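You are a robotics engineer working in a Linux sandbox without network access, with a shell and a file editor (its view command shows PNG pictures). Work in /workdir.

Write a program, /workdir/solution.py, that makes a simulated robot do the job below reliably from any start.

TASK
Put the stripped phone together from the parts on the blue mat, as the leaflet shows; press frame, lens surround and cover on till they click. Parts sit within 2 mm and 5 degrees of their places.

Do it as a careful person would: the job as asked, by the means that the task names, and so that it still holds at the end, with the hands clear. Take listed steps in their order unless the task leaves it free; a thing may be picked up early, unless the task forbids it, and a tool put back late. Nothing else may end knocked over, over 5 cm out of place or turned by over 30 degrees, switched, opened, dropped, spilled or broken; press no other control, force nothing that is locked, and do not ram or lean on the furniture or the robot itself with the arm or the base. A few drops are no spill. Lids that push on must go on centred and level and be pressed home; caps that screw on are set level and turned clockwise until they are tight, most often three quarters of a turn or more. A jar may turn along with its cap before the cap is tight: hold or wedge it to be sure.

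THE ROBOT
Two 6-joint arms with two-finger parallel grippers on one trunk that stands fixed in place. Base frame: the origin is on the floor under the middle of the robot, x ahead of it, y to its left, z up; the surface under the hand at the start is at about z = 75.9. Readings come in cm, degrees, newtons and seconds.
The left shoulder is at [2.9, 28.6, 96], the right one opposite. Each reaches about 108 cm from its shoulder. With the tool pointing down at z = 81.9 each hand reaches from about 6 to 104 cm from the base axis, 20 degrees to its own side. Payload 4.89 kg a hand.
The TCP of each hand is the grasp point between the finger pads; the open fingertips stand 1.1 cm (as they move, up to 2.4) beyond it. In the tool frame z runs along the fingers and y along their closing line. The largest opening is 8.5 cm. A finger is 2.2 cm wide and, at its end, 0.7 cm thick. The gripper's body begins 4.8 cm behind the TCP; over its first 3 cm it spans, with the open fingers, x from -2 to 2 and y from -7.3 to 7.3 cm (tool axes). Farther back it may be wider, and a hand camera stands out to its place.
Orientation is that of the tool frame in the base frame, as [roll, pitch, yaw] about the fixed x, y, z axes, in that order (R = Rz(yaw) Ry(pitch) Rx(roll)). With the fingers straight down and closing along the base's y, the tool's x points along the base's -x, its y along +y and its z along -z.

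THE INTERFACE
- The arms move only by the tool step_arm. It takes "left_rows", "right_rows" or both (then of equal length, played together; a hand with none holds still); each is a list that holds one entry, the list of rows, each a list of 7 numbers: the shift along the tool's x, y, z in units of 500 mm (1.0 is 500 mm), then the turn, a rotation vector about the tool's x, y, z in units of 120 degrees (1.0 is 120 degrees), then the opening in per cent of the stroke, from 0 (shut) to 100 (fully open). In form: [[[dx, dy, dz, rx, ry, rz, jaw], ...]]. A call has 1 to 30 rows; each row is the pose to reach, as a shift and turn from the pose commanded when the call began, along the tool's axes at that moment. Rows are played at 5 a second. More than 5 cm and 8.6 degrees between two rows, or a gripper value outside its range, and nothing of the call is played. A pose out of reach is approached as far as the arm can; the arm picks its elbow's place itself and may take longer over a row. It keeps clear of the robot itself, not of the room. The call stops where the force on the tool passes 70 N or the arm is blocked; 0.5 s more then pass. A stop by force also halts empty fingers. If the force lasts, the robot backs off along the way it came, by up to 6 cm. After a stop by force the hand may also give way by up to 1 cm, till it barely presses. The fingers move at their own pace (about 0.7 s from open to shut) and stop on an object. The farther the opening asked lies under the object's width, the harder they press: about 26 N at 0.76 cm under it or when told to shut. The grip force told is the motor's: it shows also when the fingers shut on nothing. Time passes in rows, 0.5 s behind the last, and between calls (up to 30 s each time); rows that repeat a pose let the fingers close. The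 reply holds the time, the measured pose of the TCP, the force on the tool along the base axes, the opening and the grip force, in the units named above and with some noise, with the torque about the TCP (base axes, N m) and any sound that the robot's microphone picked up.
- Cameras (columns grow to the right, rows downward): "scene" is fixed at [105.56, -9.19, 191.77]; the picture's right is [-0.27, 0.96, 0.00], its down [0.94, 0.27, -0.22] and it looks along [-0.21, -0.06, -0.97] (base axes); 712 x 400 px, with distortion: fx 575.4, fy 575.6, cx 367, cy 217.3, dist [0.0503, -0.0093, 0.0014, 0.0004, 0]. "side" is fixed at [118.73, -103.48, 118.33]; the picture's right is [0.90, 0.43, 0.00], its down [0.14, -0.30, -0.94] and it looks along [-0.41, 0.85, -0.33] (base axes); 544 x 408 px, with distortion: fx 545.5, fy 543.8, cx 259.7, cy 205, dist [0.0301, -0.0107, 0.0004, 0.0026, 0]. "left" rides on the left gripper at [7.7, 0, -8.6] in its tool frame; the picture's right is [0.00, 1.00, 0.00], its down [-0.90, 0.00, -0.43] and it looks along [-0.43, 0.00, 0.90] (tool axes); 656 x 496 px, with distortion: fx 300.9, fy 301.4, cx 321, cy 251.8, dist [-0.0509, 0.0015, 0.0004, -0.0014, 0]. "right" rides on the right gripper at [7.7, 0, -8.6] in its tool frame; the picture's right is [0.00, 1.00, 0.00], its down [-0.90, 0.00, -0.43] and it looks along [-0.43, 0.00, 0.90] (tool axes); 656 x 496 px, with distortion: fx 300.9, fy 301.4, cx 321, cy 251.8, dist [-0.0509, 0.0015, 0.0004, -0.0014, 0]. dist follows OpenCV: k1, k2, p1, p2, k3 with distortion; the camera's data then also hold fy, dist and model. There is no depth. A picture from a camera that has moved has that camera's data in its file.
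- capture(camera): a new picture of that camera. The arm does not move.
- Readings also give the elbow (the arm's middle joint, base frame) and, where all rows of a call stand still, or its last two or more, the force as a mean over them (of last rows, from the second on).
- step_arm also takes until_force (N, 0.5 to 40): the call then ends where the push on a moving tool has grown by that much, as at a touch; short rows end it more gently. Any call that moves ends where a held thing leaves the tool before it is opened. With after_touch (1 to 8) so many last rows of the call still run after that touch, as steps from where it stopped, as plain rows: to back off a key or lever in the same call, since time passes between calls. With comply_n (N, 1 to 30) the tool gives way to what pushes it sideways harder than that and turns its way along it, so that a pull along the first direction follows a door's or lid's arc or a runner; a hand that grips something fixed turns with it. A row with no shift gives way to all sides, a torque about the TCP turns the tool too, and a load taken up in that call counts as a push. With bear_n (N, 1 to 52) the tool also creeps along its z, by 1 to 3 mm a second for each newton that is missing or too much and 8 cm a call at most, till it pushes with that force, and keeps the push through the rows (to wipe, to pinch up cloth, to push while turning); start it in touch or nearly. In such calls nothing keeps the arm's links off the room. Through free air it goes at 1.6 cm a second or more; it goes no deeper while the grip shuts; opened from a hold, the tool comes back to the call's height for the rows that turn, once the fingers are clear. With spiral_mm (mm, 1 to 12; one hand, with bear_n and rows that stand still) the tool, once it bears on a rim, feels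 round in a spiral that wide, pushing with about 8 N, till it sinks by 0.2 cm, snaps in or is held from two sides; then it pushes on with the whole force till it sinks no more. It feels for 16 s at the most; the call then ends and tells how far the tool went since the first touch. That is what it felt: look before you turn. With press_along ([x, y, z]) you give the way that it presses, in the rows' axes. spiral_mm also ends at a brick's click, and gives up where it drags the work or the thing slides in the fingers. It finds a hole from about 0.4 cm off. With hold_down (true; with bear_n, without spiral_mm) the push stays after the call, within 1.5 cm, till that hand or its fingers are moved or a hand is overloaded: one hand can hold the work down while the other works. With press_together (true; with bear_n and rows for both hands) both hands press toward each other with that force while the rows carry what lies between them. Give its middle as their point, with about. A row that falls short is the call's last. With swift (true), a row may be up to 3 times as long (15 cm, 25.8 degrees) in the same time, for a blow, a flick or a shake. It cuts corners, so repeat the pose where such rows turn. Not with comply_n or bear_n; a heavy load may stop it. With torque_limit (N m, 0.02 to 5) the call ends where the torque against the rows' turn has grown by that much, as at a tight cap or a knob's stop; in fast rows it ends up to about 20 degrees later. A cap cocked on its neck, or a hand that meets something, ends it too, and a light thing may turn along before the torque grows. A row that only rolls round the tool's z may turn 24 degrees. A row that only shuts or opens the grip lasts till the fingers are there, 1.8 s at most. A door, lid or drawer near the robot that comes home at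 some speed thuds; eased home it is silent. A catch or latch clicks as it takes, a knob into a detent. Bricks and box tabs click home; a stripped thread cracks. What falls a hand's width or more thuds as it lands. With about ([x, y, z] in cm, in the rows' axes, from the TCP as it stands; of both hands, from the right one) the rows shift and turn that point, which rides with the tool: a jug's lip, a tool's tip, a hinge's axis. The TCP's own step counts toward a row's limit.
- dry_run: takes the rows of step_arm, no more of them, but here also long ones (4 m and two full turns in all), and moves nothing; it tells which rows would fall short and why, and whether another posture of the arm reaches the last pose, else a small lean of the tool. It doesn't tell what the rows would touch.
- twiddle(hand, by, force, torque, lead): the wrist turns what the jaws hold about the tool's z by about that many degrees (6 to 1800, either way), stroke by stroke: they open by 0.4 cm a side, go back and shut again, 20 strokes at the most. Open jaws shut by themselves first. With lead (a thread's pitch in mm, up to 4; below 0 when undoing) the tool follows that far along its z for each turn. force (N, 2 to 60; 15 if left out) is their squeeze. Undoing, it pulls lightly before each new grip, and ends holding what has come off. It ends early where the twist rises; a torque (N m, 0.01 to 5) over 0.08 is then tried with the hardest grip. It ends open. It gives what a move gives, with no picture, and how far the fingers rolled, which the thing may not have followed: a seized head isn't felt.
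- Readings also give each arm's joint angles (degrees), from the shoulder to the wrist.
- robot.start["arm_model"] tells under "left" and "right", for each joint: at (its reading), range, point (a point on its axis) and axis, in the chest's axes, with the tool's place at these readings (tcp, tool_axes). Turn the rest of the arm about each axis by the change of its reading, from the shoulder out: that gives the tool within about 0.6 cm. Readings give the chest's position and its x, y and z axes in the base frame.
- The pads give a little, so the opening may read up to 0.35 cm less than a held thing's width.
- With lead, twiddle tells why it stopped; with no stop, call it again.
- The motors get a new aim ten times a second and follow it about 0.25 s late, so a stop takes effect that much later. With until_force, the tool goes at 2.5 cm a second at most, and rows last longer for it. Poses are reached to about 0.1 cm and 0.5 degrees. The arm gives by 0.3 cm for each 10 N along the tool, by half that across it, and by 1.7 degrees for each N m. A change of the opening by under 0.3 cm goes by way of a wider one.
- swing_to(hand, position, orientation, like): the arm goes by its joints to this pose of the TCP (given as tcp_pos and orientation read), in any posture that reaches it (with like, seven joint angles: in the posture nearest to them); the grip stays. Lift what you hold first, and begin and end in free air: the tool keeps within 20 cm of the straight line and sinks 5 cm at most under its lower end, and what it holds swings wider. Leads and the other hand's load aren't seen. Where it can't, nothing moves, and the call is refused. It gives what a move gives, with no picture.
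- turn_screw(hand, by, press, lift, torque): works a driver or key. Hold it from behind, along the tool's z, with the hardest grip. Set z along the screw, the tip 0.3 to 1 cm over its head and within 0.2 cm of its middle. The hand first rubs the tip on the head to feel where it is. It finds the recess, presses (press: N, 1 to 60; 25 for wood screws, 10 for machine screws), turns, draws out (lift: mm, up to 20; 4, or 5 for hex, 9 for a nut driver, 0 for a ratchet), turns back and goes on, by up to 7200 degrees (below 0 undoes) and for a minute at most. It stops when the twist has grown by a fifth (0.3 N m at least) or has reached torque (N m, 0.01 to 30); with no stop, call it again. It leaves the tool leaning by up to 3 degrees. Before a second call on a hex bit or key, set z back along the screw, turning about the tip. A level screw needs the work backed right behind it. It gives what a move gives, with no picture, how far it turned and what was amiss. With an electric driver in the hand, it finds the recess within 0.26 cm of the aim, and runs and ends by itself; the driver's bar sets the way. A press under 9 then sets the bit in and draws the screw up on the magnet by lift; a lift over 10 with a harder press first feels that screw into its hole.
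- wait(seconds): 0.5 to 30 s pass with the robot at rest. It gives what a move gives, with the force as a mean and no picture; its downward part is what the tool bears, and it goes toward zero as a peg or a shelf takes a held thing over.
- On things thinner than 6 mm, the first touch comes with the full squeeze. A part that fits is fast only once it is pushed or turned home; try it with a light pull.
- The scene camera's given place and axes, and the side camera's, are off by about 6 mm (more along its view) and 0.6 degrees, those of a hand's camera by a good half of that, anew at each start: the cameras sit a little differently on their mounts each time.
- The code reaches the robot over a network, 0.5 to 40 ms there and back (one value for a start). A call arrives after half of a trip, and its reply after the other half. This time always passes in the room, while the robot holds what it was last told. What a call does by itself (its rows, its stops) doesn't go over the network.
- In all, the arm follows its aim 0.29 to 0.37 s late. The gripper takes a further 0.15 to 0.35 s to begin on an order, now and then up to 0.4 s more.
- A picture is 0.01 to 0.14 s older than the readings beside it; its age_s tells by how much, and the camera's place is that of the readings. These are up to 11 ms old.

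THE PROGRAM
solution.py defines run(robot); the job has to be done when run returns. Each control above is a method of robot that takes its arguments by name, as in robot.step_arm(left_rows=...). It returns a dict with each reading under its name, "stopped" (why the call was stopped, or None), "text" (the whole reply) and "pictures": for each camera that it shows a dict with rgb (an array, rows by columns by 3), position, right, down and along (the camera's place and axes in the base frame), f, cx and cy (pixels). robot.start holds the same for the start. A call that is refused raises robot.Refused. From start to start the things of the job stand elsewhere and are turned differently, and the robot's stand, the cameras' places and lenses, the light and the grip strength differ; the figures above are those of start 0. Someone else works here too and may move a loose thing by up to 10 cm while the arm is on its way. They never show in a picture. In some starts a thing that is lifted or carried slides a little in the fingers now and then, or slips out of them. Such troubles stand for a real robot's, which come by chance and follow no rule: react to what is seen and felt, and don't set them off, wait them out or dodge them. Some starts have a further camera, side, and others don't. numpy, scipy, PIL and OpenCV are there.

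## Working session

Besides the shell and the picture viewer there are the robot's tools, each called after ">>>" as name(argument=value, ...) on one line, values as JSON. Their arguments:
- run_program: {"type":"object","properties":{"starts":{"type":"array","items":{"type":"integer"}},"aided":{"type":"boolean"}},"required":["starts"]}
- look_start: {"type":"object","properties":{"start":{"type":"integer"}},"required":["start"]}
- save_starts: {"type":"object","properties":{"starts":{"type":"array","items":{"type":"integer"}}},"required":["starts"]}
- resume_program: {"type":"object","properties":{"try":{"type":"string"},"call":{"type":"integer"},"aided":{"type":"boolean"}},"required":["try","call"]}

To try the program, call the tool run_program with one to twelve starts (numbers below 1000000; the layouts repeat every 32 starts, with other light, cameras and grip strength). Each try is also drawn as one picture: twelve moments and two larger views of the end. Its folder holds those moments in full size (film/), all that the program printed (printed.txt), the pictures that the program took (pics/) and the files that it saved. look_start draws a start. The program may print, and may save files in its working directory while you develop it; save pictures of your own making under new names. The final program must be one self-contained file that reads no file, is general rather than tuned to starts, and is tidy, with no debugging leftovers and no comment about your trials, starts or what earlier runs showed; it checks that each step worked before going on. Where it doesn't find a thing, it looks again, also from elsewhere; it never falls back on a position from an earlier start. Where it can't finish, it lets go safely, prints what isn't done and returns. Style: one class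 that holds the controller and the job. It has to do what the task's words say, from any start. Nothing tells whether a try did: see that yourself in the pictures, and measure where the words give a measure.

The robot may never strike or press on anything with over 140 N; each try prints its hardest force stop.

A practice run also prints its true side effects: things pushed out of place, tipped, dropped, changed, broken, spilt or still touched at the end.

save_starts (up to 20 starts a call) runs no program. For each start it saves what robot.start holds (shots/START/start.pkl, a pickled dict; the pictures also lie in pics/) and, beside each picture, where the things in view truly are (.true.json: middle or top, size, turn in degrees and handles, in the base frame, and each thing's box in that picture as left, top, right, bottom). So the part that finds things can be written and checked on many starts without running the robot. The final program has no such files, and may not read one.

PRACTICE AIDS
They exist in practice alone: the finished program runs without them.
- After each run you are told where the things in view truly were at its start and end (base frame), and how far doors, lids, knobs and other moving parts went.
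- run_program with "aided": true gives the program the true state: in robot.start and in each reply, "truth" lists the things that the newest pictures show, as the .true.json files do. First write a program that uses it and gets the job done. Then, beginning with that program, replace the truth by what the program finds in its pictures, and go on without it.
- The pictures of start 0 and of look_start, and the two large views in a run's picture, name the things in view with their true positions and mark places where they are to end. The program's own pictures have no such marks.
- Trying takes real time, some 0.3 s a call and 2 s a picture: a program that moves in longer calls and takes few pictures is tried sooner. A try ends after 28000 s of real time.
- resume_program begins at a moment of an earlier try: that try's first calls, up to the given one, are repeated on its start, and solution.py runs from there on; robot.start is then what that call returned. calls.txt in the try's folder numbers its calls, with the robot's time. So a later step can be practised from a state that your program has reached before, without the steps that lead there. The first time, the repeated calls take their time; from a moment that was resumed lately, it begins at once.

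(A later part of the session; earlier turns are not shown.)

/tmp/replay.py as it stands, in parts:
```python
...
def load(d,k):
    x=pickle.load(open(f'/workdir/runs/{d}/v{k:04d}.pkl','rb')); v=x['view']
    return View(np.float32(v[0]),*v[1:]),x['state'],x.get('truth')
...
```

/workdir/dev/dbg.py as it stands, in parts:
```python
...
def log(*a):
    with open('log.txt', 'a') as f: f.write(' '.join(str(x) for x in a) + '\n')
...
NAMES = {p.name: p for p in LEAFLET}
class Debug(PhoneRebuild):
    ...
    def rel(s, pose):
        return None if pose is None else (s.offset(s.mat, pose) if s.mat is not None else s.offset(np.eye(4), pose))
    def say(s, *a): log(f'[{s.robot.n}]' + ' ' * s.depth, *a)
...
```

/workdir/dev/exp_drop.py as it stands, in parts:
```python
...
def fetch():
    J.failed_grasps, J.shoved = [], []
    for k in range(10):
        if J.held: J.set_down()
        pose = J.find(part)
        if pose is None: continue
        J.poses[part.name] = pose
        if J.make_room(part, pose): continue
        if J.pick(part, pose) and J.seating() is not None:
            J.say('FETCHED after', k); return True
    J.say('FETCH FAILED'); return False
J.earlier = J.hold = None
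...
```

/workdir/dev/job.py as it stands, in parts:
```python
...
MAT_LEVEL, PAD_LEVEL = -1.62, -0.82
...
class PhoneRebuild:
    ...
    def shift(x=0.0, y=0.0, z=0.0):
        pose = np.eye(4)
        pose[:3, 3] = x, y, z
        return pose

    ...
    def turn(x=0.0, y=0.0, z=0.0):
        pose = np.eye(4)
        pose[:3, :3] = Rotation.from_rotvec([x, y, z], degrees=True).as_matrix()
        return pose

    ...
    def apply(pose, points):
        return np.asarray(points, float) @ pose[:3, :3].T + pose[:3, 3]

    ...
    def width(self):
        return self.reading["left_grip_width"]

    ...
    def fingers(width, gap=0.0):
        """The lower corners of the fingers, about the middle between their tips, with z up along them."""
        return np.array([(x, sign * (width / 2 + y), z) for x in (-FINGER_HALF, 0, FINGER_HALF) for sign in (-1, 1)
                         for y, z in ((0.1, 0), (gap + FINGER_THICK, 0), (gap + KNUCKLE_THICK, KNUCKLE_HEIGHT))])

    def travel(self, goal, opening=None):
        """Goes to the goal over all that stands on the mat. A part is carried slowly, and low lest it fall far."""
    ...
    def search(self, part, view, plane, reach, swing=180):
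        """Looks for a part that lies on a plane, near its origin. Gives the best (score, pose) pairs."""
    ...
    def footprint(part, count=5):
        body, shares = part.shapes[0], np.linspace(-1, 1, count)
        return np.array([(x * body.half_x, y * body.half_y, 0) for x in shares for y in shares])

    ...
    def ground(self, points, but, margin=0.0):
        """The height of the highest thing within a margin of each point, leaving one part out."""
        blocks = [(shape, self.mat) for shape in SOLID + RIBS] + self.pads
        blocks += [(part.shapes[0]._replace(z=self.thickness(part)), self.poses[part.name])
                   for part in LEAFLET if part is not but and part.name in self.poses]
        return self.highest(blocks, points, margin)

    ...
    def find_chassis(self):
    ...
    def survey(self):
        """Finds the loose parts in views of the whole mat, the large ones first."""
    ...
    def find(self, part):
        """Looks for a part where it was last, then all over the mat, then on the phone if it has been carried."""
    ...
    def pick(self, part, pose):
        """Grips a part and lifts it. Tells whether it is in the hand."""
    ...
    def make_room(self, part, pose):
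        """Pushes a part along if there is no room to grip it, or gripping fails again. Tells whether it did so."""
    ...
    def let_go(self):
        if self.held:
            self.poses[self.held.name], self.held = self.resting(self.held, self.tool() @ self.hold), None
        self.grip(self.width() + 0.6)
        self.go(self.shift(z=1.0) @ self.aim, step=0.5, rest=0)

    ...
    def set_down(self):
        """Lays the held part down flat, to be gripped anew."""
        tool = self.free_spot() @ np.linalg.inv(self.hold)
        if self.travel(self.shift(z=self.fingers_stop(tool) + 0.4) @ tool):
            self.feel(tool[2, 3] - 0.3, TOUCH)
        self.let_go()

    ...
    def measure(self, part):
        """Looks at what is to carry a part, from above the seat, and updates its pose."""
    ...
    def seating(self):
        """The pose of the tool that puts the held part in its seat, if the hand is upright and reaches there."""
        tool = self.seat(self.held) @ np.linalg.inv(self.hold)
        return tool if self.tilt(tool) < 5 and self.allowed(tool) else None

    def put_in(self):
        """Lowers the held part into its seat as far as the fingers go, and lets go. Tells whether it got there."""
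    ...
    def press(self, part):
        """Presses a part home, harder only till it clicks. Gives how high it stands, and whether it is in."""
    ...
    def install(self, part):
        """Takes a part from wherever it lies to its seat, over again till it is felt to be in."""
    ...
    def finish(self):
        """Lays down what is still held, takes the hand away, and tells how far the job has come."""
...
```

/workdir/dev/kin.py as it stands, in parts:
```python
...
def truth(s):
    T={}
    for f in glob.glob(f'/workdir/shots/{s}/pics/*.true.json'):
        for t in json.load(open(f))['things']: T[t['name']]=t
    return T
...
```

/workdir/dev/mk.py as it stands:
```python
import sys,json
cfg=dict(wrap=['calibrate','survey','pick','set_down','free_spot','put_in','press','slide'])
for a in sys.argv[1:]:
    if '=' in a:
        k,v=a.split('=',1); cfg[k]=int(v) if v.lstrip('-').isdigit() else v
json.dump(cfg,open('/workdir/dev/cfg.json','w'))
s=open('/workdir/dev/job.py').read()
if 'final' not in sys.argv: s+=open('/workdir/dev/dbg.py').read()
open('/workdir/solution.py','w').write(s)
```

```bash
cd /workdir; cat > dev/exp_drops.py <<'E'
import re
PLAN = json.load(open('/workdir/dev/plan.json'))
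m = re.search(r'start(\d+)', os.getcwd())
J.find_chassis(); J.survey()
if m: key = m[1]
else:
    key = min(PLAN, key=lambda k: np.hypot(*(np.array(PLAN[k]['at']) - J.mat[:2, 3])))
plan = PLAN[key]; J.say('PLAN', key, os.getcwd(), plan)
for name in plan['first']: J.install(NAMES[name])
def fetch(part):
    J.failed_grasps, J.shoved = [], []
    for k in range(8):
        if J.held: J.set_down()
        pose = J.find(part)
        if pose is None: continue
        J.poses[part.name] = pose
        if J.make_room(part, pose): continue
        if J.pick(part, pose) and J.seating() is not None:
            J.say('FETCHED after', k); return True
    J.say('FETCH FAILED'); return False
for name, drops in plan['drops']:
    part = NAMES[name]
    J.earlier = J.hold = None
    J.measure(part)
    for x, y, yaw in drops:
        if not fetch(part): break
        spot = J.mat @ J.shift(x, y, 0) @ J.turn(z=yaw)
        pts = np.vstack([J.apply(spot, J.footprint(part)), J.apply(spot, J.fingers(J.width()))])
        spot[2, 3] = max(J.ground(pts, part, 2.5).max(), J.mat[2, 3] + PAD_LEVEL + 0.3) + 0.45
        J.travel(spot @ np.linalg.inv(J.hold))
        J.say('DROP', name, x, y, yaw, J.rel(spot)[2])
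        J.let_go()
    else:
        if fetch(part):
            if J.put_in(): J.press(part); J.done.append(part.name)
    if J.held: J.set_down()
J.finish()
E
python3 - <<'E'
import json,sys
sys.path.insert(0,'/workdir/dev')
from kin import truth
P={
 38:([], [['battery',[[-1.5,-6.6,0],[-1.3,-5.6,0],[-1.2,-4.6,0]]]]),
 25:([], [['battery',[[-1.6,-7.7,0],[-1.6,-7.2,0],[-2,-9.5,0]]]]),
 2:([], [['battery',[[-1.5,-6.2,2],[-1.9,-8.3,0],[-1.0,-3,0]]]]),
 3:([], [['battery',[[-1.5,-6.9,-2],[-1.3,-5.2,0],[-0.9,-1.2,0]]]]),
 4:([], [['inner frame',[[0,9.2,0],[0,8.2,0],[0,6.5,0]]]]),
 14:([], [['inner frame',[[0,8.7,0],[0,7.6,0],[0,5,0]]]]),
 6:([], [['inner frame',[[0,7.9,0],[0,4,0],[0,1.5,0]]]]),
 8:(['inner frame'], [['cover',[[0.7,9.2,0],[0.6,8.0,0],[1.4,19,0]]]]),
 10:(['inner frame'], [['cover',[[0.7,8.6,0],[0.5,6.5,0],[1.2,17.3,0]]]]),
 11:(['inner frame'], [['cover',[[0.6,7.5,0],[0.4,4.8,0],[1.5,21,0]]]]),
 15:([], [['logic board',[[7.1,-8.6,0],[6.9,-7.2,0],[6.6,-5.5,0]]]]),
 22:([], [['logic board',[[7.0,-8.0,0],[6.7,-6.3,0],[6.4,-4.2,0]]]]),
}
json.dump({str(k):dict(first=f,drops=d,at=truth(k%32)['phone chassis']['centre'][:2]) for k,(f,d) in P.items()},open('/workdir/dev/plan.json','w'))
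print({k:truth(k%32)['phone chassis']['centre'][:2] for k in P})
E
cat > /tmp/drops.sh <<'E'
#!/bin/bash
cd /workdir/runs; for d in "$@"; do echo "### $d"
grep -E "DROP|FETCH|MAKE_ROOM.*True|PICK|SET_DOWN|LOST|TEXT|locate|Trace|Error|PRESS|SURVEY" $d/log.txt | sed -E 's/^ *\[[0-9]+\] *//; s/ +/ /g; s/np.float64\((-?[0-9]\.[0-9]{2})[0-9]*/\1/; s/logic board|small camera|large camera|socket board|vibration motor|loudspeaker|battery|inner frame|lens surround|cover//; s/locate +-> \[ *([-0-9]+\.?[0-9]?)[0-9]* +([-0-9]+\.?[0-9]?)[0-9]* +([-0-9]+\.?[0-9]?)[0-9]* +([-0-9]+)\.[0-9]* +([-0-9]+)\.[0-9]* +([-0-9]+).*/(\1,\2,\3 r\4,\5,\6)/; s/TEXT stopped in row.*held thing left.*/<left>/; /hardest press of base.*stops so far: [0-9]+$/d; s/TEXT None heard: //; s/TEXT (.{40}).*/<\1>/; s/PICK +-> True/P/; s/PICK +-> False/p-FAIL/; s/SET_DOWN.*/D/; s/SURVEY.*/survey/; s/!!! LOST.*/LOST/; s/MAKE_ROOM.*/SHOVE/; s/FETCHED after/OK/; s/^DROP +([-0-9.]+) ([-0-9.]+).*/\n DROP \1,\2:/' | tr '\n' ' ' | sed 's/ DROP/\n  DROP/g' | cut -c1-700; echo; done
E
python3 dev/mk.py exp=/workdir/dev/exp_drops.py
```

```text
{38: [77.8, 19.0], 25: [82.8, 4.0], 2: [77.8, 4.0], 3: [72.8, 9.0], 4: [72.8, 9.0], 14: [82.8, 14.0], 6: [77.8, 19.0], 8: [77.8, 9.0], 10: [82.8, 9.0], 11: [77.8, 9.0], 15: [77.8, 9.0], 22: [82.8, 9.0]}
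```

>>> run_program(starts=[38,25,2,3,4,14,6,8,10,11,15,22], aided=true)

```text
start 38: the program ran to its end; ended at 589 s after 303 calls; force stops 0; side effects: none; picture: runs/025_start38/film.png
truly, at the start (base frame, cm): logic board middle [85.6, 6.0, 77.5], turned -90.0 degrees; large camera middle [86.3, -1.8, 77.5], turned -90.0 degrees; small camera middle [86.3, -6.8, 77.5], turned -90.0 degrees; socket board middle [80.3, -1.8, 77.5], turned -90.0 degrees; phone loudspeaker middle [80.3, -7.3, 77.5], turned -90.0 degrees; vibration motor middle [73.3, -7.3, 77.5], turned -90.0 degrees; phone battery middle [75.3, 6.5, 77.5], turned -90.0 degrees; inner frame middle [77.8, 31.8, 77.6], turned -90.0 degrees; lens surround middle [73.3, -1.8, 77.5], turned -90.0 degrees; teal phone cover middle [79.6, 43.3, 77.4], turned -90.0 degrees; phone rebuild leaflet middle [69.2, -36.1, 89.2], turned -104.0 degrees; glue remover switch middle [92.8, -16.7, 78.7], slid to 0.0 (shut 0.0, open 0.6); phone chassis middle [77.8, 19.0, 78.2], turned -90.0 degrees; electric glue remover middle [93.3, -17.2, 77.2], turned -38.0 degrees; blue repair mat middle [77.8, 19.0, 77.1], turned -90.0 degrees; opened phone middle [96.1, -30.2, 76.6], turned -9.0 degrees
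truly, at the end (base frame, cm): logic board middle [85.6, 6.0, 77.5], turned -90.0 degrees; large camera middle [86.3, -1.8, 77.5], turned -90.0 degrees; small camera middle [86.3, -6.8, 77.5], turned -90.0 degrees; socket board middle [80.3, -1.8, 77.5], turned -90.0 degrees; phone loudspeaker middle [80.3, -7.3, 77.5], turned -90.0 degrees; vibration motor middle [73.3, -7.3, 77.5], turned -90.0 degrees; phone battery middle [75.6, 6.5, 77.5], turned -88.0 degrees; inner frame middle [77.8, 31.8, 77.6], turned -90.0 degrees; lens surround middle [73.3, -1.8, 77.5], turned -90.0 degrees; teal phone cover middle [79.6, 43.3, 77.4], turned -90.0 degrees; phone rebuild leaflet middle [69.2, -36.1, 89.2], turned -104.0 degrees; phone chassis middle [77.8, 18.9, 78.2], turned -90.0 degrees; blue repair mat middle [77.8, 19.0, 77.1], turned -90.0 degrees; screw tray middle [97.5, 35.0, 76.6], turned -86.0 degrees; glue remover switch middle [92.8, -16.7, 78.7], slid to 0.0 (shut 0.0, open 0.6); electric glue remover middle [93.3, -17.2, 77.2], turned -38.0 degrees
truly, parts that move: glue remover switch slides from 0 (shut) to 6 (open) mm: 0 at the start, 0 to 0 on the way, 0 at the end; screwdriver swivel turns from 0 (shut) to 360 (open) degrees: 0 at the start, 0 to 0 on the way, 0 at the end
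Not in place: logic board, small camera, large camera, socket board, vibration motor, loudspeaker, battery, inner frame, lens surround, cover.
calls 303 clock 588.7 catches 0 real 1036s

start 25: the program ran to its end; ended at 630 s after 348 calls; force stops 0; side effects: none; picture: runs/025_start25/film.png
truly, at the start (base frame, cm): logic board middle [90.6, -9.0, 77.5], turned -90.0 degrees; large camera middle [91.3, -16.8, 77.5], turned -90.0 degrees; small camera middle [91.3, -21.8, 77.5], turned -90.0 degrees; socket board middle [85.3, -16.8, 77.5], turned -90.0 degrees; phone loudspeaker middle [85.3, -22.3, 77.5], turned -90.0 degrees; vibration motor middle [78.3, -22.3, 77.5], turned -90.0 degrees; phone battery middle [80.3, -8.5, 77.5], turned -90.0 degrees; inner frame middle [82.8, 16.8, 77.6], turned -90.0 degrees; lens surround middle [78.3, -16.8, 77.5], turned -90.0 degrees; teal phone cover middle [84.6, 28.3, 77.4], turned -90.0 degrees; phone rebuild leaflet middle [75.8, -52.2, 89.2], turned -100.0 degrees; phone chassis middle [82.8, 4.0, 78.2], turned -90.0 degrees; blue repair mat middle [82.8, 4.0, 77.1], turned -90.0 degrees
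truly, at the end (base frame, cm): logic board middle [90.6, -9.0, 77.5], turned -90.0 degrees; large camera middle [91.3, -16.8, 77.5], turned -90.0 degrees; small camera middle [91.3, -21.8, 77.5], turned -90.0 degrees; socket board middle [85.3, -16.8, 77.5], turned -90.0 degrees; phone loudspeaker middle [85.3, -22.3, 77.5], turned -90.0 degrees; vibration motor middle [78.3, -22.3, 77.5], turned -90.0 degrees; phone battery middle [82.5, 4.1, 78.5], turned -89.0 degrees; inner frame middle [82.8, 16.8, 77.6], turned -90.0 degrees; lens surround middle [78.3, -16.8, 77.5], turned -90.0 degrees; teal phone cover middle [84.6, 28.3, 77.4], turned -90.0 degrees; phone chassis middle [82.8, 4.0, 78.2], turned -90.0 degrees; blue repair mat middle [82.8, 4.0, 77.1], turned -90.0 degrees; phone rebuild leaflet middle [75.8, -52.2, 89.2], turned -100.0 degrees; screw tray middle [102.5, 20.0, 76.6], turned -86.0 degrees; solder reel middle [107.2, 10.0, 77.1], turned -90.0 degrees; jar lid middle [102.0, 37.5, 82.1], turned -90.0 degrees
truly, parts that move: glue remover switch slides from 0 (shut) to 6 (open) mm: 0 at the start, 0 to 0 on the way, 0 at the end; screwdriver swivel turns from 0 (shut) to 360 (open) degrees: 0 at the start, 0 to 0 on the way, 0 at the end
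Not in place: logic board, small camera, large camera, socket board, vibration motor, loudspeaker, inner frame, lens surround, cover.
calls 348 clock 630.0 catches 0 real 1055s

start 2: the program ran to its end; ended at 519 s after 274 calls; force stops 0; side effects: none; picture: runs/025_start2/film.png
truly, at the start (base frame, cm): logic board middle [85.6, -9.0, 77.5], turned -90.0 degrees; large camera middle [86.3, -16.8, 77.5], turned -90.0 degrees; small camera middle [86.3, -21.8, 77.5], turned -90.0 degrees; socket board middle [80.3, -16.8, 77.5], turned -90.0 degrees; phone loudspeaker middle [80.3, -22.3, 77.5], turned -90.0 degrees; vibration motor middle [73.3, -22.3, 77.5], turned -90.0 degrees; phone battery middle [75.3, -8.5, 77.5], turned -90.0 degrees; inner frame middle [77.8, 16.8, 77.6], turned -90.0 degrees; lens surround middle [73.3, -16.8, 77.5], turned -90.0 degrees; teal phone cover middle [79.6, 28.3, 77.4], turned -90.0 degrees; phone rebuild leaflet middle [71.2, -54.1, 89.2], turned -99.0 degrees; phone chassis middle [77.8, 4.0, 78.2], turned -90.0 degrees; blue repair mat middle [77.8, 4.0, 77.1], turned -90.0 degrees; electric glue remover middle [93.3, -32.2, 77.2], turned -38.0 degrees
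truly, at the end (base frame, cm): logic board middle [85.6, -9.0, 77.5], turned -90.0 degrees; large camera middle [86.3, -16.8, 77.5], turned -90.0 degrees; small camera middle [86.3, -21.8, 77.5], turned -90.0 degrees; socket board middle [80.3, -16.8, 77.5], turned -90.0 degrees; phone loudspeaker middle [80.3, -22.3, 77.5], turned -90.0 degrees; vibration motor middle [73.3, -22.3, 77.5], turned -90.0 degrees; phone battery middle [76.9, 4.0, 78.3], turned -90.0 degrees; inner frame middle [77.8, 16.8, 77.6], turned -90.0 degrees; lens surround middle [73.3, -16.8, 77.5], turned -90.0 degrees; teal phone cover middle [79.6, 28.3, 77.4], turned -90.0 degrees; phone chassis middle [77.8, 4.0, 78.2], turned -90.0 degrees; blue repair mat middle [77.8, 4.0, 77.1], turned -90.0 degrees; phone rebuild leaflet middle [71.2, -54.1, 89.2], turned -99.0 degrees; screw tray middle [97.5, 20.0, 76.6], turned -86.0 degrees; solder reel middle [102.2, 10.0, 77.1], turned -90.0 degrees; jar lid middle [97.0, 37.5, 82.1], turned -90.0 degrees
truly, parts that move: glue remover switch slides from 0 (shut) to 6 (open) mm: 0 at the start, 0 to 0 on the way, 0 at the end; screwdriver swivel turns from 0 (shut) to 360 (open) degrees: 0 at the start, 0 to 0 on the way, 0 at the end
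Not in place: logic board, small camera, large camera, socket board, vibration motor, loudspeaker, inner frame, lens surround, cover.
calls 274 clock 518.9 catches 0 real 961s

start 3: the program ran to its end; ended at 479 s after 244 calls; force stops 0; side effects: none; picture: runs/025_start3/film.png
truly, at the start (base frame, cm): logic board middle [80.6, -4.0, 77.5], turned -90.0 degrees; large camera middle [81.3, -11.8, 77.5], turned -90.0 degrees; small camera middle [81.3, -16.8, 77.5], turned -90.0 degrees; socket board middle [75.3, -11.8, 77.5], turned -90.0 degrees; phone loudspeaker middle [75.3, -17.3, 77.5], turned -90.0 degrees; vibration motor middle [68.3, -17.3, 77.5], turned -90.0 degrees; phone battery middle [70.3, -3.5, 77.5], turned -90.0 degrees; inner frame middle [72.8, 21.8, 77.6], turned -90.0 degrees; lens surround middle [68.3, -11.8, 77.5], turned -90.0 degrees; teal phone cover middle [74.6, 33.3, 77.4], turned -90.0 degrees; phone rebuild leaflet middle [64.7, -46.8, 89.2], turned -103.0 degrees; phone chassis middle [72.8, 9.0, 78.2], turned -90.0 degrees; glue remover switch middle [87.8, -26.7, 78.7], slid to 0.0 (shut 0.0, open 0.6); blue repair mat middle [72.8, 9.0, 77.1], turned -90.0 degrees; electric glue remover middle [88.3, -27.2, 77.2], turned -38.0 degrees; opened phone middle [91.1, -40.2, 76.6], turned -9.0 degrees
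truly, at the end (base frame, cm): logic board middle [80.6, -4.0, 77.5], turned -90.0 degrees; large camera middle [81.3, -11.8, 77.5], turned -90.0 degrees; small camera middle [81.3, -16.8, 77.5], turned -90.0 degrees; socket board middle [75.3, -11.8, 77.5], turned -90.0 degrees; phone loudspeaker middle [75.3, -17.3, 77.5], turned -90.0 degrees; vibration motor middle [68.3, -17.3, 77.5], turned -90.0 degrees; phone battery middle [72.3, 2.0, 77.5], turned -88.0 degrees; inner frame middle [72.8, 21.8, 77.6], turned -90.0 degrees; lens surround middle [68.3, -11.8, 77.5], turned -90.0 degrees; teal phone cover middle [74.6, 33.3, 77.4], turned -90.0 degrees; phone chassis middle [72.8, 8.9, 78.2], turned -90.0 degrees; phone rebuild leaflet middle [64.7, -46.8, 89.2], turned -103.0 degrees; blue repair mat middle [72.8, 9.0, 77.1], turned -90.0 degrees; electric glue remover middle [88.3, -27.2, 77.2], turned -38.0 degrees; opened phone middle [91.1, -40.2, 76.6], turned -9.0 degrees; glue remover rod middle [94.4, -31.9, 77.3], turned to 0.0 degrees (shut 0.0, open 360.0)
truly, parts that move: glue remover switch slides from 0 (shut) to 6 (open) mm: 0 at the start, 0 to 0 on the way, 0 at the end; screwdriver swivel turns from 0 (shut) to 360 (open) degrees: 0 at the start, 0 to 0 on the way, 0 at the end; glue remover rod turns from 0 (shut) to 360 (open) degrees: 0 at the start, 0 to 0 on the way, 0 at the end
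Not in place: logic board, small camera, large camera, socket board, vibration motor, loudspeaker, battery, inner frame, lens surround, cover.
calls 244 clock 479.0 catches 0 real 888s

start 4: the program ran to its end; ended at 367 s after 170 calls; force stops 0; side effects: none; picture: runs/025_start4/film.png
truly, at the start (base frame, cm): logic board middle [80.6, -4.0, 77.5], turned -90.0 degrees; large camera middle [81.3, -11.8, 77.5], turned -90.0 degrees; small camera middle [81.3, -16.8, 77.5], turned -90.0 degrees; socket board middle [75.3, -11.8, 77.5], turned -90.0 degrees; phone loudspeaker middle [75.3, -17.3, 77.5], turned -90.0 degrees; vibration motor middle [68.3, -17.3, 77.5], turned -90.0 degrees; phone battery middle [70.3, -3.5, 77.5], turned -90.0 degrees; inner frame middle [72.8, 21.8, 77.6], turned -90.0 degrees; lens surround middle [68.3, -11.8, 77.5], turned -90.0 degrees; teal phone cover middle [74.6, 33.3, 77.4], turned -90.0 degrees; phone chassis middle [72.8, 9.0, 78.2], turned -90.0 degrees; blue repair mat middle [72.8, 9.0, 77.1], turned -90.0 degrees; phone rebuild leaflet middle [65.0, -49.6, 89.2], turned -104.0 degrees; screw tray middle [92.5, 25.0, 76.6], turned -86.0 degrees; jar lid middle [92.0, 42.5, 82.1], turned -90.0 degrees; solder reel middle [97.2, 15.0, 77.1], turned -90.0 degrees
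truly, at the end (base frame, cm): logic board middle [80.6, -4.0, 77.5], turned -90.0 degrees; large camera middle [81.3, -11.8, 77.5], turned -90.0 degrees; small camera middle [81.3, -16.8, 77.5], turned -90.0 degrees; socket board middle [75.3, -11.8, 77.5], turned -90.0 degrees; phone loudspeaker middle [75.3, -17.3, 77.5], turned -90.0 degrees; vibration motor middle [68.3, -17.3, 77.5], turned -90.0 degrees; phone battery middle [70.3, -3.5, 77.5], turned -90.0 degrees; inner frame middle [72.8, 9.0, 78.4], turned -90.0 degrees; lens surround middle [68.3, -11.8, 77.5], turned -90.0 degrees; teal phone cover middle [74.6, 33.3, 77.4], turned -90.0 degrees; phone chassis middle [72.8, 9.0, 78.2], turned -90.0 degrees; blue repair mat middle [72.8, 9.0, 77.1], turned -90.0 degrees; phone rebuild leaflet middle [65.0, -49.6, 89.2], turned -104.0 degrees; screw tray middle [92.5, 25.0, 76.6], turned -86.0 degrees; solder reel middle [97.2, 15.0, 77.1], turned -90.0 degrees; jar lid middle [92.0, 42.5, 82.1], turned -90.0 degrees
truly, parts that move: glue remover switch slides from 0 (shut) to 6 (open) mm: 0 at the start, 0 to 0 on the way, 0 at the end; screwdriver swivel turns from 0 (shut) to 360 (open) degrees: 0 at the start, 0 to 0 on the way, 0 at the end
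Not in place: logic board, small camera, large camera, socket board, vibration motor, loudspeaker, battery, lens surround, cover.
calls 170 clock 366.6 catches 1 real 795s

start 14: the program ran to its end; ended at 679 s after 338 calls; force stops 0; side effects: none; picture: runs/025_start14/film.png
truly, at the start (base frame, cm): logic board middle [90.6, 1.0, 77.5], turned -90.0 degrees; large camera middle [91.3, -6.8, 77.5], turned -90.0 degrees; small camera middle [91.3, -11.8, 77.5], turned -90.0 degrees; socket board middle [85.3, -6.8, 77.5], turned -90.0 degrees; phone loudspeaker middle [85.3, -12.3, 77.5], turned -90.0 degrees; vibration motor middle [78.3, -12.3, 77.5], turned -90.0 degrees; phone battery middle [80.3, 1.5, 77.5], turned -90.0 degrees; inner frame middle [82.8, 26.8, 77.6], turned -90.0 degrees; lens surround middle [78.3, -6.8, 77.5], turned -90.0 degrees; teal phone cover middle [84.6, 38.3, 77.4], turned -90.0 degrees; phone rebuild leaflet middle [75.6, -45.4, 89.2], turned -103.0 degrees; phone chassis middle [82.8, 14.0, 78.2], turned -90.0 degrees; blue repair mat middle [82.8, 14.0, 77.1], turned -90.0 degrees
truly, at the end (base frame, cm): logic board middle [90.6, 1.0, 77.5], turned -90.0 degrees; large camera middle [91.3, -6.8, 77.5], turned -90.0 degrees; small camera middle [91.3, -11.8, 77.5], turned -90.0 degrees; socket board middle [85.3, -6.8, 77.5], turned -90.0 degrees; phone loudspeaker middle [85.3, -12.3, 77.5], turned -90.0 degrees; vibration motor middle [78.3, -12.3, 77.5], turned -90.0 degrees; phone battery middle [80.3, 1.5, 77.5], turned -90.0 degrees; inner frame middle [82.8, 14.0, 78.4], turned -90.0 degrees; lens surround middle [78.3, -6.8, 77.5], turned -90.0 degrees; teal phone cover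 middle [84.6, 38.3, 77.4], turned -90.0 degrees; phone chassis middle [82.8, 14.0, 78.2], turned -90.0 degrees; blue repair mat middle [82.8, 14.0, 77.1], turned -90.0 degrees; phone rebuild leaflet middle [75.6, -45.4, 89.2], turned -103.0 degrees; screw tray middle [102.5, 30.0, 76.6], turned -86.0 degrees; solder reel middle [107.2, 20.0, 77.1], turned -90.0 degrees; jar lid middle [102.0, 47.5, 82.1], turned -90.0 degrees
truly, parts that move: glue remover switch slides from 0 (shut) to 6 (open) mm: 0 at the start, 0 to 0 on the way, 0 at the end; screwdriver swivel turns from 0 (shut) to 360 (open) degrees: 0 at the start, 0 to 0 on the way, 0 at the end
Not in place: logic board, small camera, large camera, socket board, vibration motor, loudspeaker, battery, lens surround, cover.
calls 338 clock 678.7 catches 1 real 1115s

start 6: the program ran to its end; ended at 276 s after 123 calls; force stops 0; side effects: none; picture: runs/025_start6/film.png
truly, at the start (base frame, cm): logic board middle [85.6, 6.0, 77.5], turned -90.0 degrees; large camera middle [86.3, -1.8, 77.5], turned -90.0 degrees; small camera middle [86.3, -6.8, 77.5], turned -90.0 degrees; socket board middle [80.3, -1.8, 77.5], turned -90.0 degrees; phone loudspeaker middle [80.3, -7.3, 77.5], turned -90.0 degrees; vibration motor middle [73.3, -7.3, 77.5], turned -90.0 degrees; phone battery middle [75.3, 6.5, 77.5], turned -90.0 degrees; inner frame middle [77.8, 31.8, 77.6], turned -90.0 degrees; lens surround middle [73.3, -1.8, 77.5], turned -90.0 degrees; teal phone cover middle [79.6, 43.3, 77.4], turned -90.0 degrees; phone rebuild leaflet middle [69.2, -36.1, 89.2], turned -104.0 degrees; phone chassis middle [77.8, 19.0, 78.2], turned -90.0 degrees; blue repair mat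 middle [77.8, 19.0, 77.1], turned -90.0 degrees
truly, at the end (base frame, cm): logic board middle [85.6, 6.0, 77.5], turned -90.0 degrees; large camera middle [86.3, -1.8, 77.5], turned -90.0 degrees; small camera middle [86.3, -6.8, 77.5], turned -90.0 degrees; socket board middle [80.3, -1.8, 77.5], turned -90.0 degrees; phone loudspeaker middle [80.3, -7.3, 77.5], turned -90.0 degrees; vibration motor middle [73.3, -7.3, 77.5], turned -90.0 degrees; phone battery middle [75.3, 6.5, 77.5], turned -90.0 degrees; inner frame middle [77.8, 19.0, 78.4], turned -90.0 degrees; lens surround middle [73.3, -1.8, 77.5], turned -90.0 degrees; teal phone cover middle [79.6, 43.3, 77.4], turned -90.0 degrees; phone chassis middle [77.8, 19.0, 78.2], turned -90.0 degrees; blue repair mat middle [77.8, 19.0, 77.1], turned -90.0 degrees; phone rebuild leaflet middle [69.2, -36.1, 89.2], turned -104.0 degrees; screw tray middle [97.5, 35.0, 76.6], turned -86.0 degrees; solder reel middle [102.2, 25.0, 77.1], turned -90.0 degrees; jar lid middle [97.0, 52.5, 82.1], turned -90.0 degrees
truly, parts that move: glue remover switch slides from 0 (shut) to 6 (open) mm: 0 at the start, 0 to 0 on the way, 0 at the end; screwdriver swivel turns from 0 (shut) to 360 (open) degrees: 0 at the start, 0 to 0 on the way, 0 at the end
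Not in place: logic board, small camera, large camera, socket board, vibration motor, loudspeaker, battery, lens surround, cover.
calls 123 clock 275.7 catches 1 real 662s

start 8: the program ran to its end; ended at 665 s after 358 calls; force stops 0; side effects: none; picture: runs/025_start8/film.png
truly, at the start (base frame, cm): logic board middle [85.6, -4.0, 77.5], turned -90.0 degrees; large camera middle [86.3, -11.8, 77.5], turned -90.0 degrees; small camera middle [86.3, -16.8, 77.5], turned -90.0 degrees; socket board middle [80.3, -11.8, 77.5], turned -90.0 degrees; phone loudspeaker middle [80.3, -17.3, 77.5], turned -90.0 degrees; vibration motor middle [73.3, -17.3, 77.5], turned -90.0 degrees; phone battery middle [75.3, -3.5, 77.5], turned -90.0 degrees; inner frame middle [77.8, 21.8, 77.6], turned -90.0 degrees; lens surround middle [73.3, -11.8, 77.5], turned -90.0 degrees; teal phone cover middle [79.6, 33.3, 77.4], turned -90.0 degrees; phone rebuild leaflet middle [70.9, -49.8, 89.2], turned -102.0 degrees; electric glue remover middle [93.3, -27.2, 77.2], turned -38.0 degrees; phone chassis middle [77.8, 9.0, 78.2], turned -90.0 degrees; opened phone middle [96.1, -40.2, 76.6], turned -9.0 degrees; blue repair mat middle [77.8, 9.0, 77.1], turned -90.0 degrees; charging plug middle [94.6, -49.9, 76.7], turned -9.0 degrees
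truly, at the end (base frame, cm): logic board middle [85.6, -4.0, 77.5], turned -90.0 degrees; large camera middle [86.3, -11.8, 77.5], turned -90.0 degrees; small camera middle [86.3, -16.8, 77.5], turned -90.0 degrees; socket board middle [80.3, -11.8, 77.5], turned -90.0 degrees; phone loudspeaker middle [80.3, -17.3, 77.5], turned -90.0 degrees; vibration motor middle [73.3, -17.3, 77.5], turned -90.0 degrees; phone battery middle [75.3, -3.5, 77.5], turned -90.0 degrees; inner frame middle [77.9, 8.9, 78.4], turned -90.0 degrees; lens surround middle [73.3, -11.8, 77.5], turned -90.0 degrees; teal phone cover middle [77.9, 8.9, 78.8], turned -90.0 degrees; phone rebuild leaflet middle [70.9, -49.8, 89.2], turned -102.0 degrees; phone chassis middle [77.9, 8.9, 78.2], turned -90.0 degrees; blue repair mat middle [77.8, 9.0, 77.1], turned -90.0 degrees; electric glue remover middle [93.3, -27.2, 77.2], turned -38.0 degrees; opened phone middle [96.1, -40.2, 76.6], turned -9.0 degrees; screw tray middle [97.5, 25.0, 76.6], turned -86.0 degrees
truly, parts that move: glue remover switch slides from 0 (shut) to 6 (open) mm: 0 at the start, 0 to 0 on the way, 0 at the end; screwdriver swivel turns from 0 (shut) to 360 (open) degrees: 0 at the start, 0 to 0 on the way, 0 at the end
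Not in place: logic board, small camera, large camera, socket board, vibration motor, loudspeaker, battery, lens surround.
calls 358 clock 664.9 catches 2 real 1048s

start 10: the program ran to its end; ended at 481 s after 266 calls; force stops 0; side effects: none; picture: runs/025_start10/film.png
truly, at the start (base frame, cm): logic board middle [90.6, -4.0, 77.5], turned -90.0 degrees; large camera middle [91.3, -11.8, 77.5], turned -90.0 degrees; small camera middle [91.3, -16.8, 77.5], turned -90.0 degrees; socket board middle [85.3, -11.8, 77.5], turned -90.0 degrees; phone loudspeaker middle [85.3, -17.3, 77.5], turned -90.0 degrees; vibration motor middle [78.3, -17.3, 77.5], turned -90.0 degrees; phone battery middle [80.3, -3.5, 77.5], turned -90.0 degrees; inner frame middle [82.8, 21.8, 77.6], turned -90.0 degrees; lens surround middle [78.3, -11.8, 77.5], turned -90.0 degrees; teal phone cover middle [84.6, 33.3, 77.4], turned -90.0 degrees; phone chassis middle [82.8, 9.0, 78.2], turned -90.0 degrees; blue repair mat middle [82.8, 9.0, 77.1], turned -90.0 degrees; phone rebuild leaflet middle [75.1, -49.1, 89.2], turned -103.0 degrees
truly, at the end (base frame, cm): logic board middle [90.6, -4.0, 77.5], turned -90.0 degrees; large camera middle [91.3, -11.8, 77.5], turned -90.0 degrees; small camera middle [91.3, -16.8, 77.5], turned -90.0 degrees; socket board middle [85.3, -11.8, 77.5], turned -90.0 degrees; phone loudspeaker middle [85.3, -17.3, 77.5], turned -90.0 degrees; vibration motor middle [78.3, -17.3, 77.5], turned -90.0 degrees; phone battery middle [80.3, -3.5, 77.5], turned -90.0 degrees; inner frame middle [82.9, 8.9, 78.4], turned -90.0 degrees; lens surround middle [78.3, -11.8, 77.5], turned -90.0 degrees; teal phone cover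 middle [82.9, 8.9, 78.8], turned -90.0 degrees; phone chassis middle [82.9, 8.9, 78.2], turned -90.0 degrees; blue repair mat middle [82.8, 9.0, 77.1], turned -90.0 degrees; screw tray middle [102.5, 25.0, 76.6], turned -86.0 degrees; solder reel middle [107.2, 15.0, 77.1], turned -90.0 degrees; phone rebuild leaflet middle [75.1, -49.1, 89.2], turned -103.0 degrees; jar lid middle [102.0, 42.5, 82.1], turned -90.0 degrees
truly, parts that move: glue remover switch slides from 0 (shut) to 6 (open) mm: 0 at the start, 0 to 0 on the way, 0 at the end; screwdriver swivel turns from 0 (shut) to 360 (open) degrees: 0 at the start, 0 to 0 on the way, 0 at the end
Not in place: logic board, small camera, large camera, socket board, vibration motor, loudspeaker, battery, lens surround.
calls 266 clock 481.2 catches 2 real 852s

start 11: the program ran to its end; ended at 498 s after 273 calls; force stops 0; side effects: none; picture: runs/025_start11/film.png
truly, at the start (base frame, cm): logic board middle [85.6, -4.0, 77.5], turned -90.0 degrees; large camera middle [86.3, -11.8, 77.5], turned -90.0 degrees; small camera middle [86.3, -16.8, 77.5], turned -90.0 degrees; socket board middle [80.3, -11.8, 77.5], turned -90.0 degrees; phone loudspeaker middle [80.3, -17.3, 77.5], turned -90.0 degrees; vibration motor middle [73.3, -17.3, 77.5], turned -90.0 degrees; phone battery middle [75.3, -3.5, 77.5], turned -90.0 degrees; inner frame middle [77.8, 21.8, 77.6], turned -90.0 degrees; lens surround middle [73.3, -11.8, 77.5], turned -90.0 degrees; teal phone cover middle [79.6, 33.3, 77.4], turned -90.0 degrees; phone rebuild leaflet middle [69.8, -51.0, 89.2], turned -105.0 degrees; phone chassis middle [77.8, 9.0, 78.2], turned -90.0 degrees; blue repair mat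 middle [77.8, 9.0, 77.1], turned -90.0 degrees
truly, at the end (base frame, cm): logic board middle [85.6, -4.0, 77.5], turned -90.0 degrees; large camera middle [86.3, -11.8, 77.5], turned -90.0 degrees; small camera middle [86.3, -16.8, 77.5], turned -90.0 degrees; socket board middle [80.3, -11.8, 77.5], turned -90.0 degrees; phone loudspeaker middle [80.3, -17.3, 77.5], turned -90.0 degrees; vibration motor middle [73.3, -17.3, 77.5], turned -90.0 degrees; phone battery middle [75.3, -3.5, 77.5], turned -90.0 degrees; inner frame middle [77.9, 8.9, 78.4], turned -90.0 degrees; lens surround middle [73.3, -11.8, 77.5], turned -90.0 degrees; teal phone cover middle [77.9, 8.9, 78.8], turned -90.0 degrees; phone chassis middle [77.9, 8.9, 78.2], turned -90.0 degrees; blue repair mat middle [77.8, 9.0, 77.1], turned -90.0 degrees; phone rebuild leaflet middle [69.8, -51.0, 89.2], turned -105.0 degrees; screw tray middle [97.5, 25.0, 76.6], turned -86.0 degrees; solder reel middle [102.2, 15.0, 77.1], turned -90.0 degrees; jar lid middle [97.0, 42.5, 82.1], turned -90.0 degrees
truly, parts that move: glue remover switch slides from 0 (shut) to 6 (open) mm: 0 at the start, 0 to 0 on the way, 0 at the end; screwdriver swivel turns from 0 (shut) to 360 (open) degrees: 0 at the start, 0 to 0 on the way, 0 at the end
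Not in place: logic board, small camera, large camera, socket board, vibration motor, loudspeaker, battery, lens surround.
calls 273 clock 498.2 catches 2 real 891s

start 15: the program ran to its end; ended at 326 s after 145 calls; force stops 0; side effects: none; picture: runs/025_start15/film.png
truly, at the start (base frame, cm): logic board middle [85.6, -4.0, 77.5], turned -90.0 degrees; large camera middle [86.3, -11.8, 77.5], turned -90.0 degrees; small camera middle [86.3, -16.8, 77.5], turned -90.0 degrees; socket board middle [80.3, -11.8, 77.5], turned -90.0 degrees; phone loudspeaker middle [80.3, -17.3, 77.5], turned -90.0 degrees; vibration motor middle [73.3, -17.3, 77.5], turned -90.0 degrees; phone battery middle [75.3, -3.5, 77.5], turned -90.0 degrees; inner frame middle [77.8, 21.8, 77.6], turned -90.0 degrees; lens surround middle [73.3, -11.8, 77.5], turned -90.0 degrees; teal phone cover middle [79.6, 33.3, 77.4], turned -90.0 degrees; phone rebuild leaflet middle [69.5, -46.7, 89.2], turned -106.0 degrees; phone chassis middle [77.8, 9.0, 78.2], turned -90.0 degrees; blue repair mat middle [77.8, 9.0, 77.1], turned -90.0 degrees
truly, at the end (base frame, cm): logic board middle [83.6, 9.0, 78.3], turned -90.0 degrees; large camera middle [86.3, -11.8, 77.5], turned -90.0 degrees; small camera middle [86.3, -16.8, 77.5], turned -90.0 degrees; socket board middle [80.3, -11.8, 77.5], turned -90.0 degrees; phone loudspeaker middle [80.3, -17.3, 77.5], turned -90.0 degrees; vibration motor middle [73.3, -17.3, 77.5], turned -90.0 degrees; phone battery middle [75.6, -3.6, 77.5], turned -92.0 degrees; inner frame middle [77.8, 21.8, 77.6], turned -90.0 degrees; lens surround middle [73.3, -11.8, 77.5], turned -90.0 degrees; teal phone cover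 middle [79.6, 33.3, 77.4], turned -90.0 degrees; phone chassis middle [77.8, 9.0, 78.2], turned -90.0 degrees; blue repair mat middle [77.8, 9.0, 77.1], turned -90.0 degrees; phone rebuild leaflet middle [69.5, -46.7, 89.2], turned -106.0 degrees; screw tray middle [97.5, 25.0, 76.6], turned -86.0 degrees; solder reel middle [102.2, 15.0, 77.1], turned -90.0 degrees; jar lid middle [97.0, 42.5, 82.1], turned -90.0 degrees
truly, parts that move: glue remover switch slides from 0 (shut) to 6 (open) mm: 0 at the start, 0 to 0 on the way, 0 at the end; screwdriver swivel turns from 0 (shut) to 360 (open) degrees: 0 at the start, 0 to 0 on the way, 0 at the end
Not in place: small camera, large camera, socket board, vibration motor, loudspeaker, battery, inner frame, lens surround, cover.
calls 145 clock 326.4 catches 0 real 735s

start 22: the program ran to its end; ended at 438 s after 196 calls; force stops 0; side effects: none; picture: runs/025_start22/film.png
truly, at the start (base frame, cm): logic board middle [90.6, -4.0, 77.5], turned -90.0 degrees; large camera middle [91.3, -11.8, 77.5], turned -90.0 degrees; small camera middle [91.3, -16.8, 77.5], turned -90.0 degrees; socket board middle [85.3, -11.8, 77.5], turned -90.0 degrees; phone loudspeaker middle [85.3, -17.3, 77.5], turned -90.0 degrees; vibration motor middle [78.3, -17.3, 77.5], turned -90.0 degrees; phone battery middle [80.3, -3.5, 77.5], turned -90.0 degrees; inner frame middle [82.8, 21.8, 77.6], turned -90.0 degrees; lens surround middle [78.3, -11.8, 77.5], turned -90.0 degrees; teal phone cover middle [84.6, 33.3, 77.4], turned -90.0 degrees; phone rebuild leaflet middle [74.6, -48.8, 89.2], turned -105.0 degrees; phone chassis middle [82.8, 9.0, 78.2], turned -90.0 degrees; blue repair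 mat middle [82.8, 9.0, 77.1], turned -90.0 degrees
truly, at the end (base frame, cm): logic board middle [88.5, 9.0, 78.3], turned -90.0 degrees; large camera middle [91.3, -11.8, 77.5], turned -90.0 degrees; small camera middle [91.3, -16.8, 77.5], turned -90.0 degrees; socket board middle [85.3, -11.8, 77.5], turned -90.0 degrees; phone loudspeaker middle [85.3, -17.3, 77.5], turned -90.0 degrees; vibration motor middle [78.3, -17.3, 77.5], turned -90.0 degrees; phone battery middle [80.6, -3.6, 77.5], turned -91.0 degrees; inner frame middle [82.8, 21.8, 77.6], turned -90.0 degrees; lens surround middle [78.3, -11.8, 77.5], turned -90.0 degrees; teal phone cover middle [84.6, 33.3, 77.4], turned -90.0 degrees; phone chassis middle [82.8, 9.0, 78.2], turned -90.0 degrees; blue repair mat middle [82.8, 9.0, 77.1], turned -90.0 degrees; phone rebuild leaflet middle [74.6, -48.8, 89.2], turned -105.0 degrees; screw tray middle [102.5, 25.0, 76.6], turned -86.0 degrees; solder reel middle [107.2, 15.0, 77.1], turned -90.0 degrees; jar lid middle [102.0, 42.5, 82.1], turned -90.0 degrees
truly, parts that move: glue remover switch slides from 0 (shut) to 6 (open) mm: 0 at the start, 0 to 0 on the way, 0 at the end; screwdriver swivel turns from 0 (shut) to 360 (open) degrees: 0 at the start, 0 to 0 on the way, 0 at the end
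Not in place: small camera, large camera, socket board, vibration motor, loudspeaker, battery, inner frame, lens surround, cover.
calls 196 clock 437.7 catches 0 real 845s
```

```bash
cd /workdir/runs; grep -h PLAN 025_*/log.txt | cut -c1-60 | head -3; /tmp/drops.sh 025_*
```

```text
[28] PLAN 10 /workdir/runs/025_start10 {'first': ['inner fra
[31] PLAN 11 /workdir/runs/025_start11 {'first': ['inner fra
[29] PLAN 14 /workdir/runs/025_start14 {'first': [], 'drops'
### 025_start10
survey (0.0,12.8,-0.8 r-0,0,-0) P snap PRESS  -> (-0.00), True) (1.9,24.3,-0.8 r-0,-0,-0) P OK 0  
  DROP 0.7,8.6: (0.6,8.6,-0.8 r-0,0,0) SHOVE (0.8,9.2,-0.8 r-0,-0,5) SHOVE (2.3,9.5,-0.8 r0,-0,6) P OK 2  
  DROP 0.5,6.5: (0.4,6.3,0.0 r-12,-0,-0) P OK 0  
  DROP 1.2,17.3: (1.2,17.0,-0.8 r-0,0,0) P OK 0 snap PRESS  -> (0.00), False) 

### 025_start11
survey (0.0,12.7,-0.8 r-0,0,-0) P snap PRESS  -> (-0.01), True) (1.8,24.3,-0.8 r0,0,-0) P OK 0  
  DROP 0.6,7.5: (0.6,7.1,-0.0 r-11,0,-0) P OK 0  
  DROP 0.4,4.8: (0.4,4.9,0.2 r-16,0,0) P OK 0  
  DROP 1.5,21: (1.4,21.0,-0.9 r9,0,-0) SHOVE (-1.7,21.0,-1.0 r8,-0,1) P D (-1.1,10.9,-0.8 r0,0,2) P OK 2 snap PRESS  -> (-0.01), False) 

### 025_start14
survey (0.0,12.8,-0.8 r-0,0,-0) P OK 0  
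  DROP 0,8.7: (-0.0,8.5,-0.8 r-0,-0,0) SHOVE (-0.0,10.6,-0.8 r-0,-0,-0) p-FAIL (-0.0,10.1,-0.8 r-0,-0,-0) p-FAIL (-0.0,9.8,-0.8 r0,-0,0) p-FAIL (-0.0,9.4,-0.8 r-0,-0,-0) SHOVE (2.0,9.6,-0.8 r-0,-0,-0) SHOVE (-1.9,9.7,-1.1 r5,-0,-0) SHOVE (-1.9,11.6,-0.9 r4,-2,0) P OK 7  
  DROP 0,7.6: (0.0,7.4,-0.4 r-5,-0,-0) SHOVE (-0.0,7.4,-0.3 r-6,-0,0) P OK 1  
  DROP 0,5: (0.1,4.8,-0.0 r-9,0,-0) P OK 0 snap PRESS  -> (-0.00), True) 

### 025_start15
survey (7.7,-12.9,-0.8 r0,0,-0) P OK 0  
  DROP 7.1,-8.6: (7.0,-8.7,-1.0 r-9,0,0) P OK 0  
  DROP 6.9,-7.2: (6.8,-7.1,-0.2 r9,0,-1) P OK 0  
  DROP 6.6,-5.5: (6.6,-5.4,-0.2 r23,0,-0) P D (-10.0,-10.9,-1.6 r0,0,-0) P OK 1 PRESS  -> (-0.00), True) 

### 025_start2
survey (-2.5,-12.4,-0.8 r-0,-0,-0) P OK 0  
  DROP -1.5,-6.2: (-1.5,-6.3,-0.5 r19,1,1) SHOVE (-7.6,-7.6,-0.6 r17,2,13) p-FAIL (-7.6,-7.5,-0.6 r17,2,13) P <left> LOST D (-4.2,-9.0,-0.4 r2,-1,44) P OK 3  
  DROP -1.9,-8.3: (-1.9,-8.3,-1.0 r-9,-0,-0) SHOVE (-8.2,-8.5,-1.0 r-10,-0,-0) P D (-2.4,-12.6,-0.7 r0,-0,-0) P OK 2  
  DROP -1.0,-3: (-0.9,-3.2,0.3 r-0,0,0) P OK 0 PRESS  -> (0.02), True) 

### 025_start22
survey (7.8,-12.9,-0.8 r0,0,0) P D (-9.5,-11.0,-1.6 r0,0,0) P OK 1 <None left hand out of reach, approached >  
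  DROP 7.0,-8.0: (5.6,-8.2,-1.1 r-7,-2,-1) P OK 0  
  DROP 6.7,-6.3: (6.6,-6.2,-0.5 r19,-0,-0) P D (-9.6,-10.9,-1.6 r0,0,-0) P OK 1 <left> LOST  
  DROP 6.4,-4.2: (4.8,-4.6,-0.0 r25,-4,-2) P D (-9.5,-11.0,-1.6 r0,0,-2) P OK 1 PRESS  -> (-0.00), True) 

### 025_start25
survey (-2.5,-12.5,-0.8 r0,0,-0) P OK 0  
  DROP -1.6,-7.7: (-1.6,-7.6,-1.0 r-9,2,-0) SHOVE (-8.0,-7.5,-1.1 r-7,0,-0) P D (-2.6,-12.5,-0.8 r-0,-0,-0) P OK 2  
  DROP -1.6,-7.2: (-1.8,-7.3,-0.8 r13,-0,1) SHOVE (-8.2,-7.4,-0.9 r13,0,0) P <left> LOST D (-3.3,-11.9,-0.7 r0,0,1) P OK 2  
  DROP -2,-9.5: (-1.9,-9.6,-0.9 r-12,0,-0) SHOVE (-7.8,-8.8,-1.0 r-10,0,-0) P D (-2.6,-12.5,-0.8 r-0,0,0) P OK 2 PRESS  -> (0.16), np.False_) 

### 025_start3
survey (-2.5,-12.4,-0.8 r-0,0,-0) P OK 0  
  DROP -1.5,-6.9: (-1.3,-6.8,-0.8 r14,0,-2) SHOVE (0.8,-6.9,-0.8 r14,-0,-0) SHOVE (-0.9,-7.0,-0.8 r14,-0,0) SHOVE (0.7,-7.1,-0.8 r14,0,-0) <left> LOST p-FAIL (0.7,-7.0,-0.8 r14,-0,-0) SHOVE (1.3,-7.1,-0.8 r14,-0,0) LOST p-FAIL (1.2,-6.8,-0.7 r14,-0,3) SHOVE (-0.5,-6.9,-0.8 r14,-0,1) p-FAIL FETCH FAILED 

### 025_start38
survey (-2.5,-12.4,-0.8 r-0,-0,-0) P OK 0  
  DROP -1.5,-6.6: (-1.6,-6.5,-0.5 r16,2,0) SHOVE (-8.1,-7.7,-0.6 r18,2,16) P D (-2.6,-12.7,-0.8 r0,-0,1) P OK 2  
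  DROP -1.3,-5.6: (-1.3,-4.9,-0.4 r2,-0,-0) LOST p-FAIL (-1.3,-5.5,-0.5 r22,0,-0) SHOVE (-1.3,-4.4,-0.1 r26,0,-0) P D (-2.4,-12.6,-0.8 r-0,-0,0) P OK 3  
  DROP -1.2,-4.6: (-1.2,-4.8,-0.2 r26,0,-0) SHOVE (-1.2,-4.2,-0.0 r26,0,-1) P D (-2.6,-12.6,-0.8 r0,-0,1) P OK 2 D 

### 025_start4
survey (-0.0,12.8,-0.8 r-0,-0,-0) P OK 0  
  DROP 0,9.2: (-0.0,9.1,-0.8 r0,-0,-0) SHOVE (-0.0,10.9,-0.8 r0,0,-2) p-FAIL (-0.1,10.6,-1.1 r5,-0,-2) P OK 2  
  DROP 0,8.2: (-0.1,8.1,-0.3 r-7,-0,-0) P OK 0  
  DROP 0,6.5: (-0.0,6.4,-0.2 r-9,0,-0) P OK 0 snap PRESS  -> (-0.00), True) 

### 025_start6
survey (-0.,12.8,-0.8 r0,-0,-0) P OK 0  
  DROP 0,7.9: (0.0,7.8,-0.3 r-7,-0,0) P OK 0  
  DROP 0,4: (0.1,4.1,-0.1 r-15,-0,-0) P OK 0  
  DROP 0,1.5: (0.,1.5,0.0 r-4,-0,-0) P OK 0 snap PRESS  -> (-0.03), True) 

### 025_start8
survey (-0.0,12.7,-0.8 r0,-0,-0) P snap PRESS  -> (-0.00), True) (1.7,24.2,-0.8 r-0,-0,-0) P OK 0  
  DROP 0.7,9.2: (0.7,9.1,-0.8 r-0,0,-0) SHOVE (0.7,9.8,-0.8 r-0,-0,5) P OK 1  
  DROP 0.6,8.0: (0.6,8.0,-0.3 r-7,0,0) SHOVE (0.5,8.8,-0.8 r-0,-0,3) SHOVE (3.0,8.9,-0.8 r7,-2,3) SHOVE (3.0,8.9,-0.9 r-0,-4,2) p-FAIL (3.0,8.8,-0.9 r-0,-4,2) SHOVE (3.2,9.3,-0.9 r-0,-4,8) P OK 5  
  DROP 1.4,19: (1.4,19.0,-0.8 r-0,-0,-0) P OK 0 snap PRESS  -> (0.02), False) 
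```

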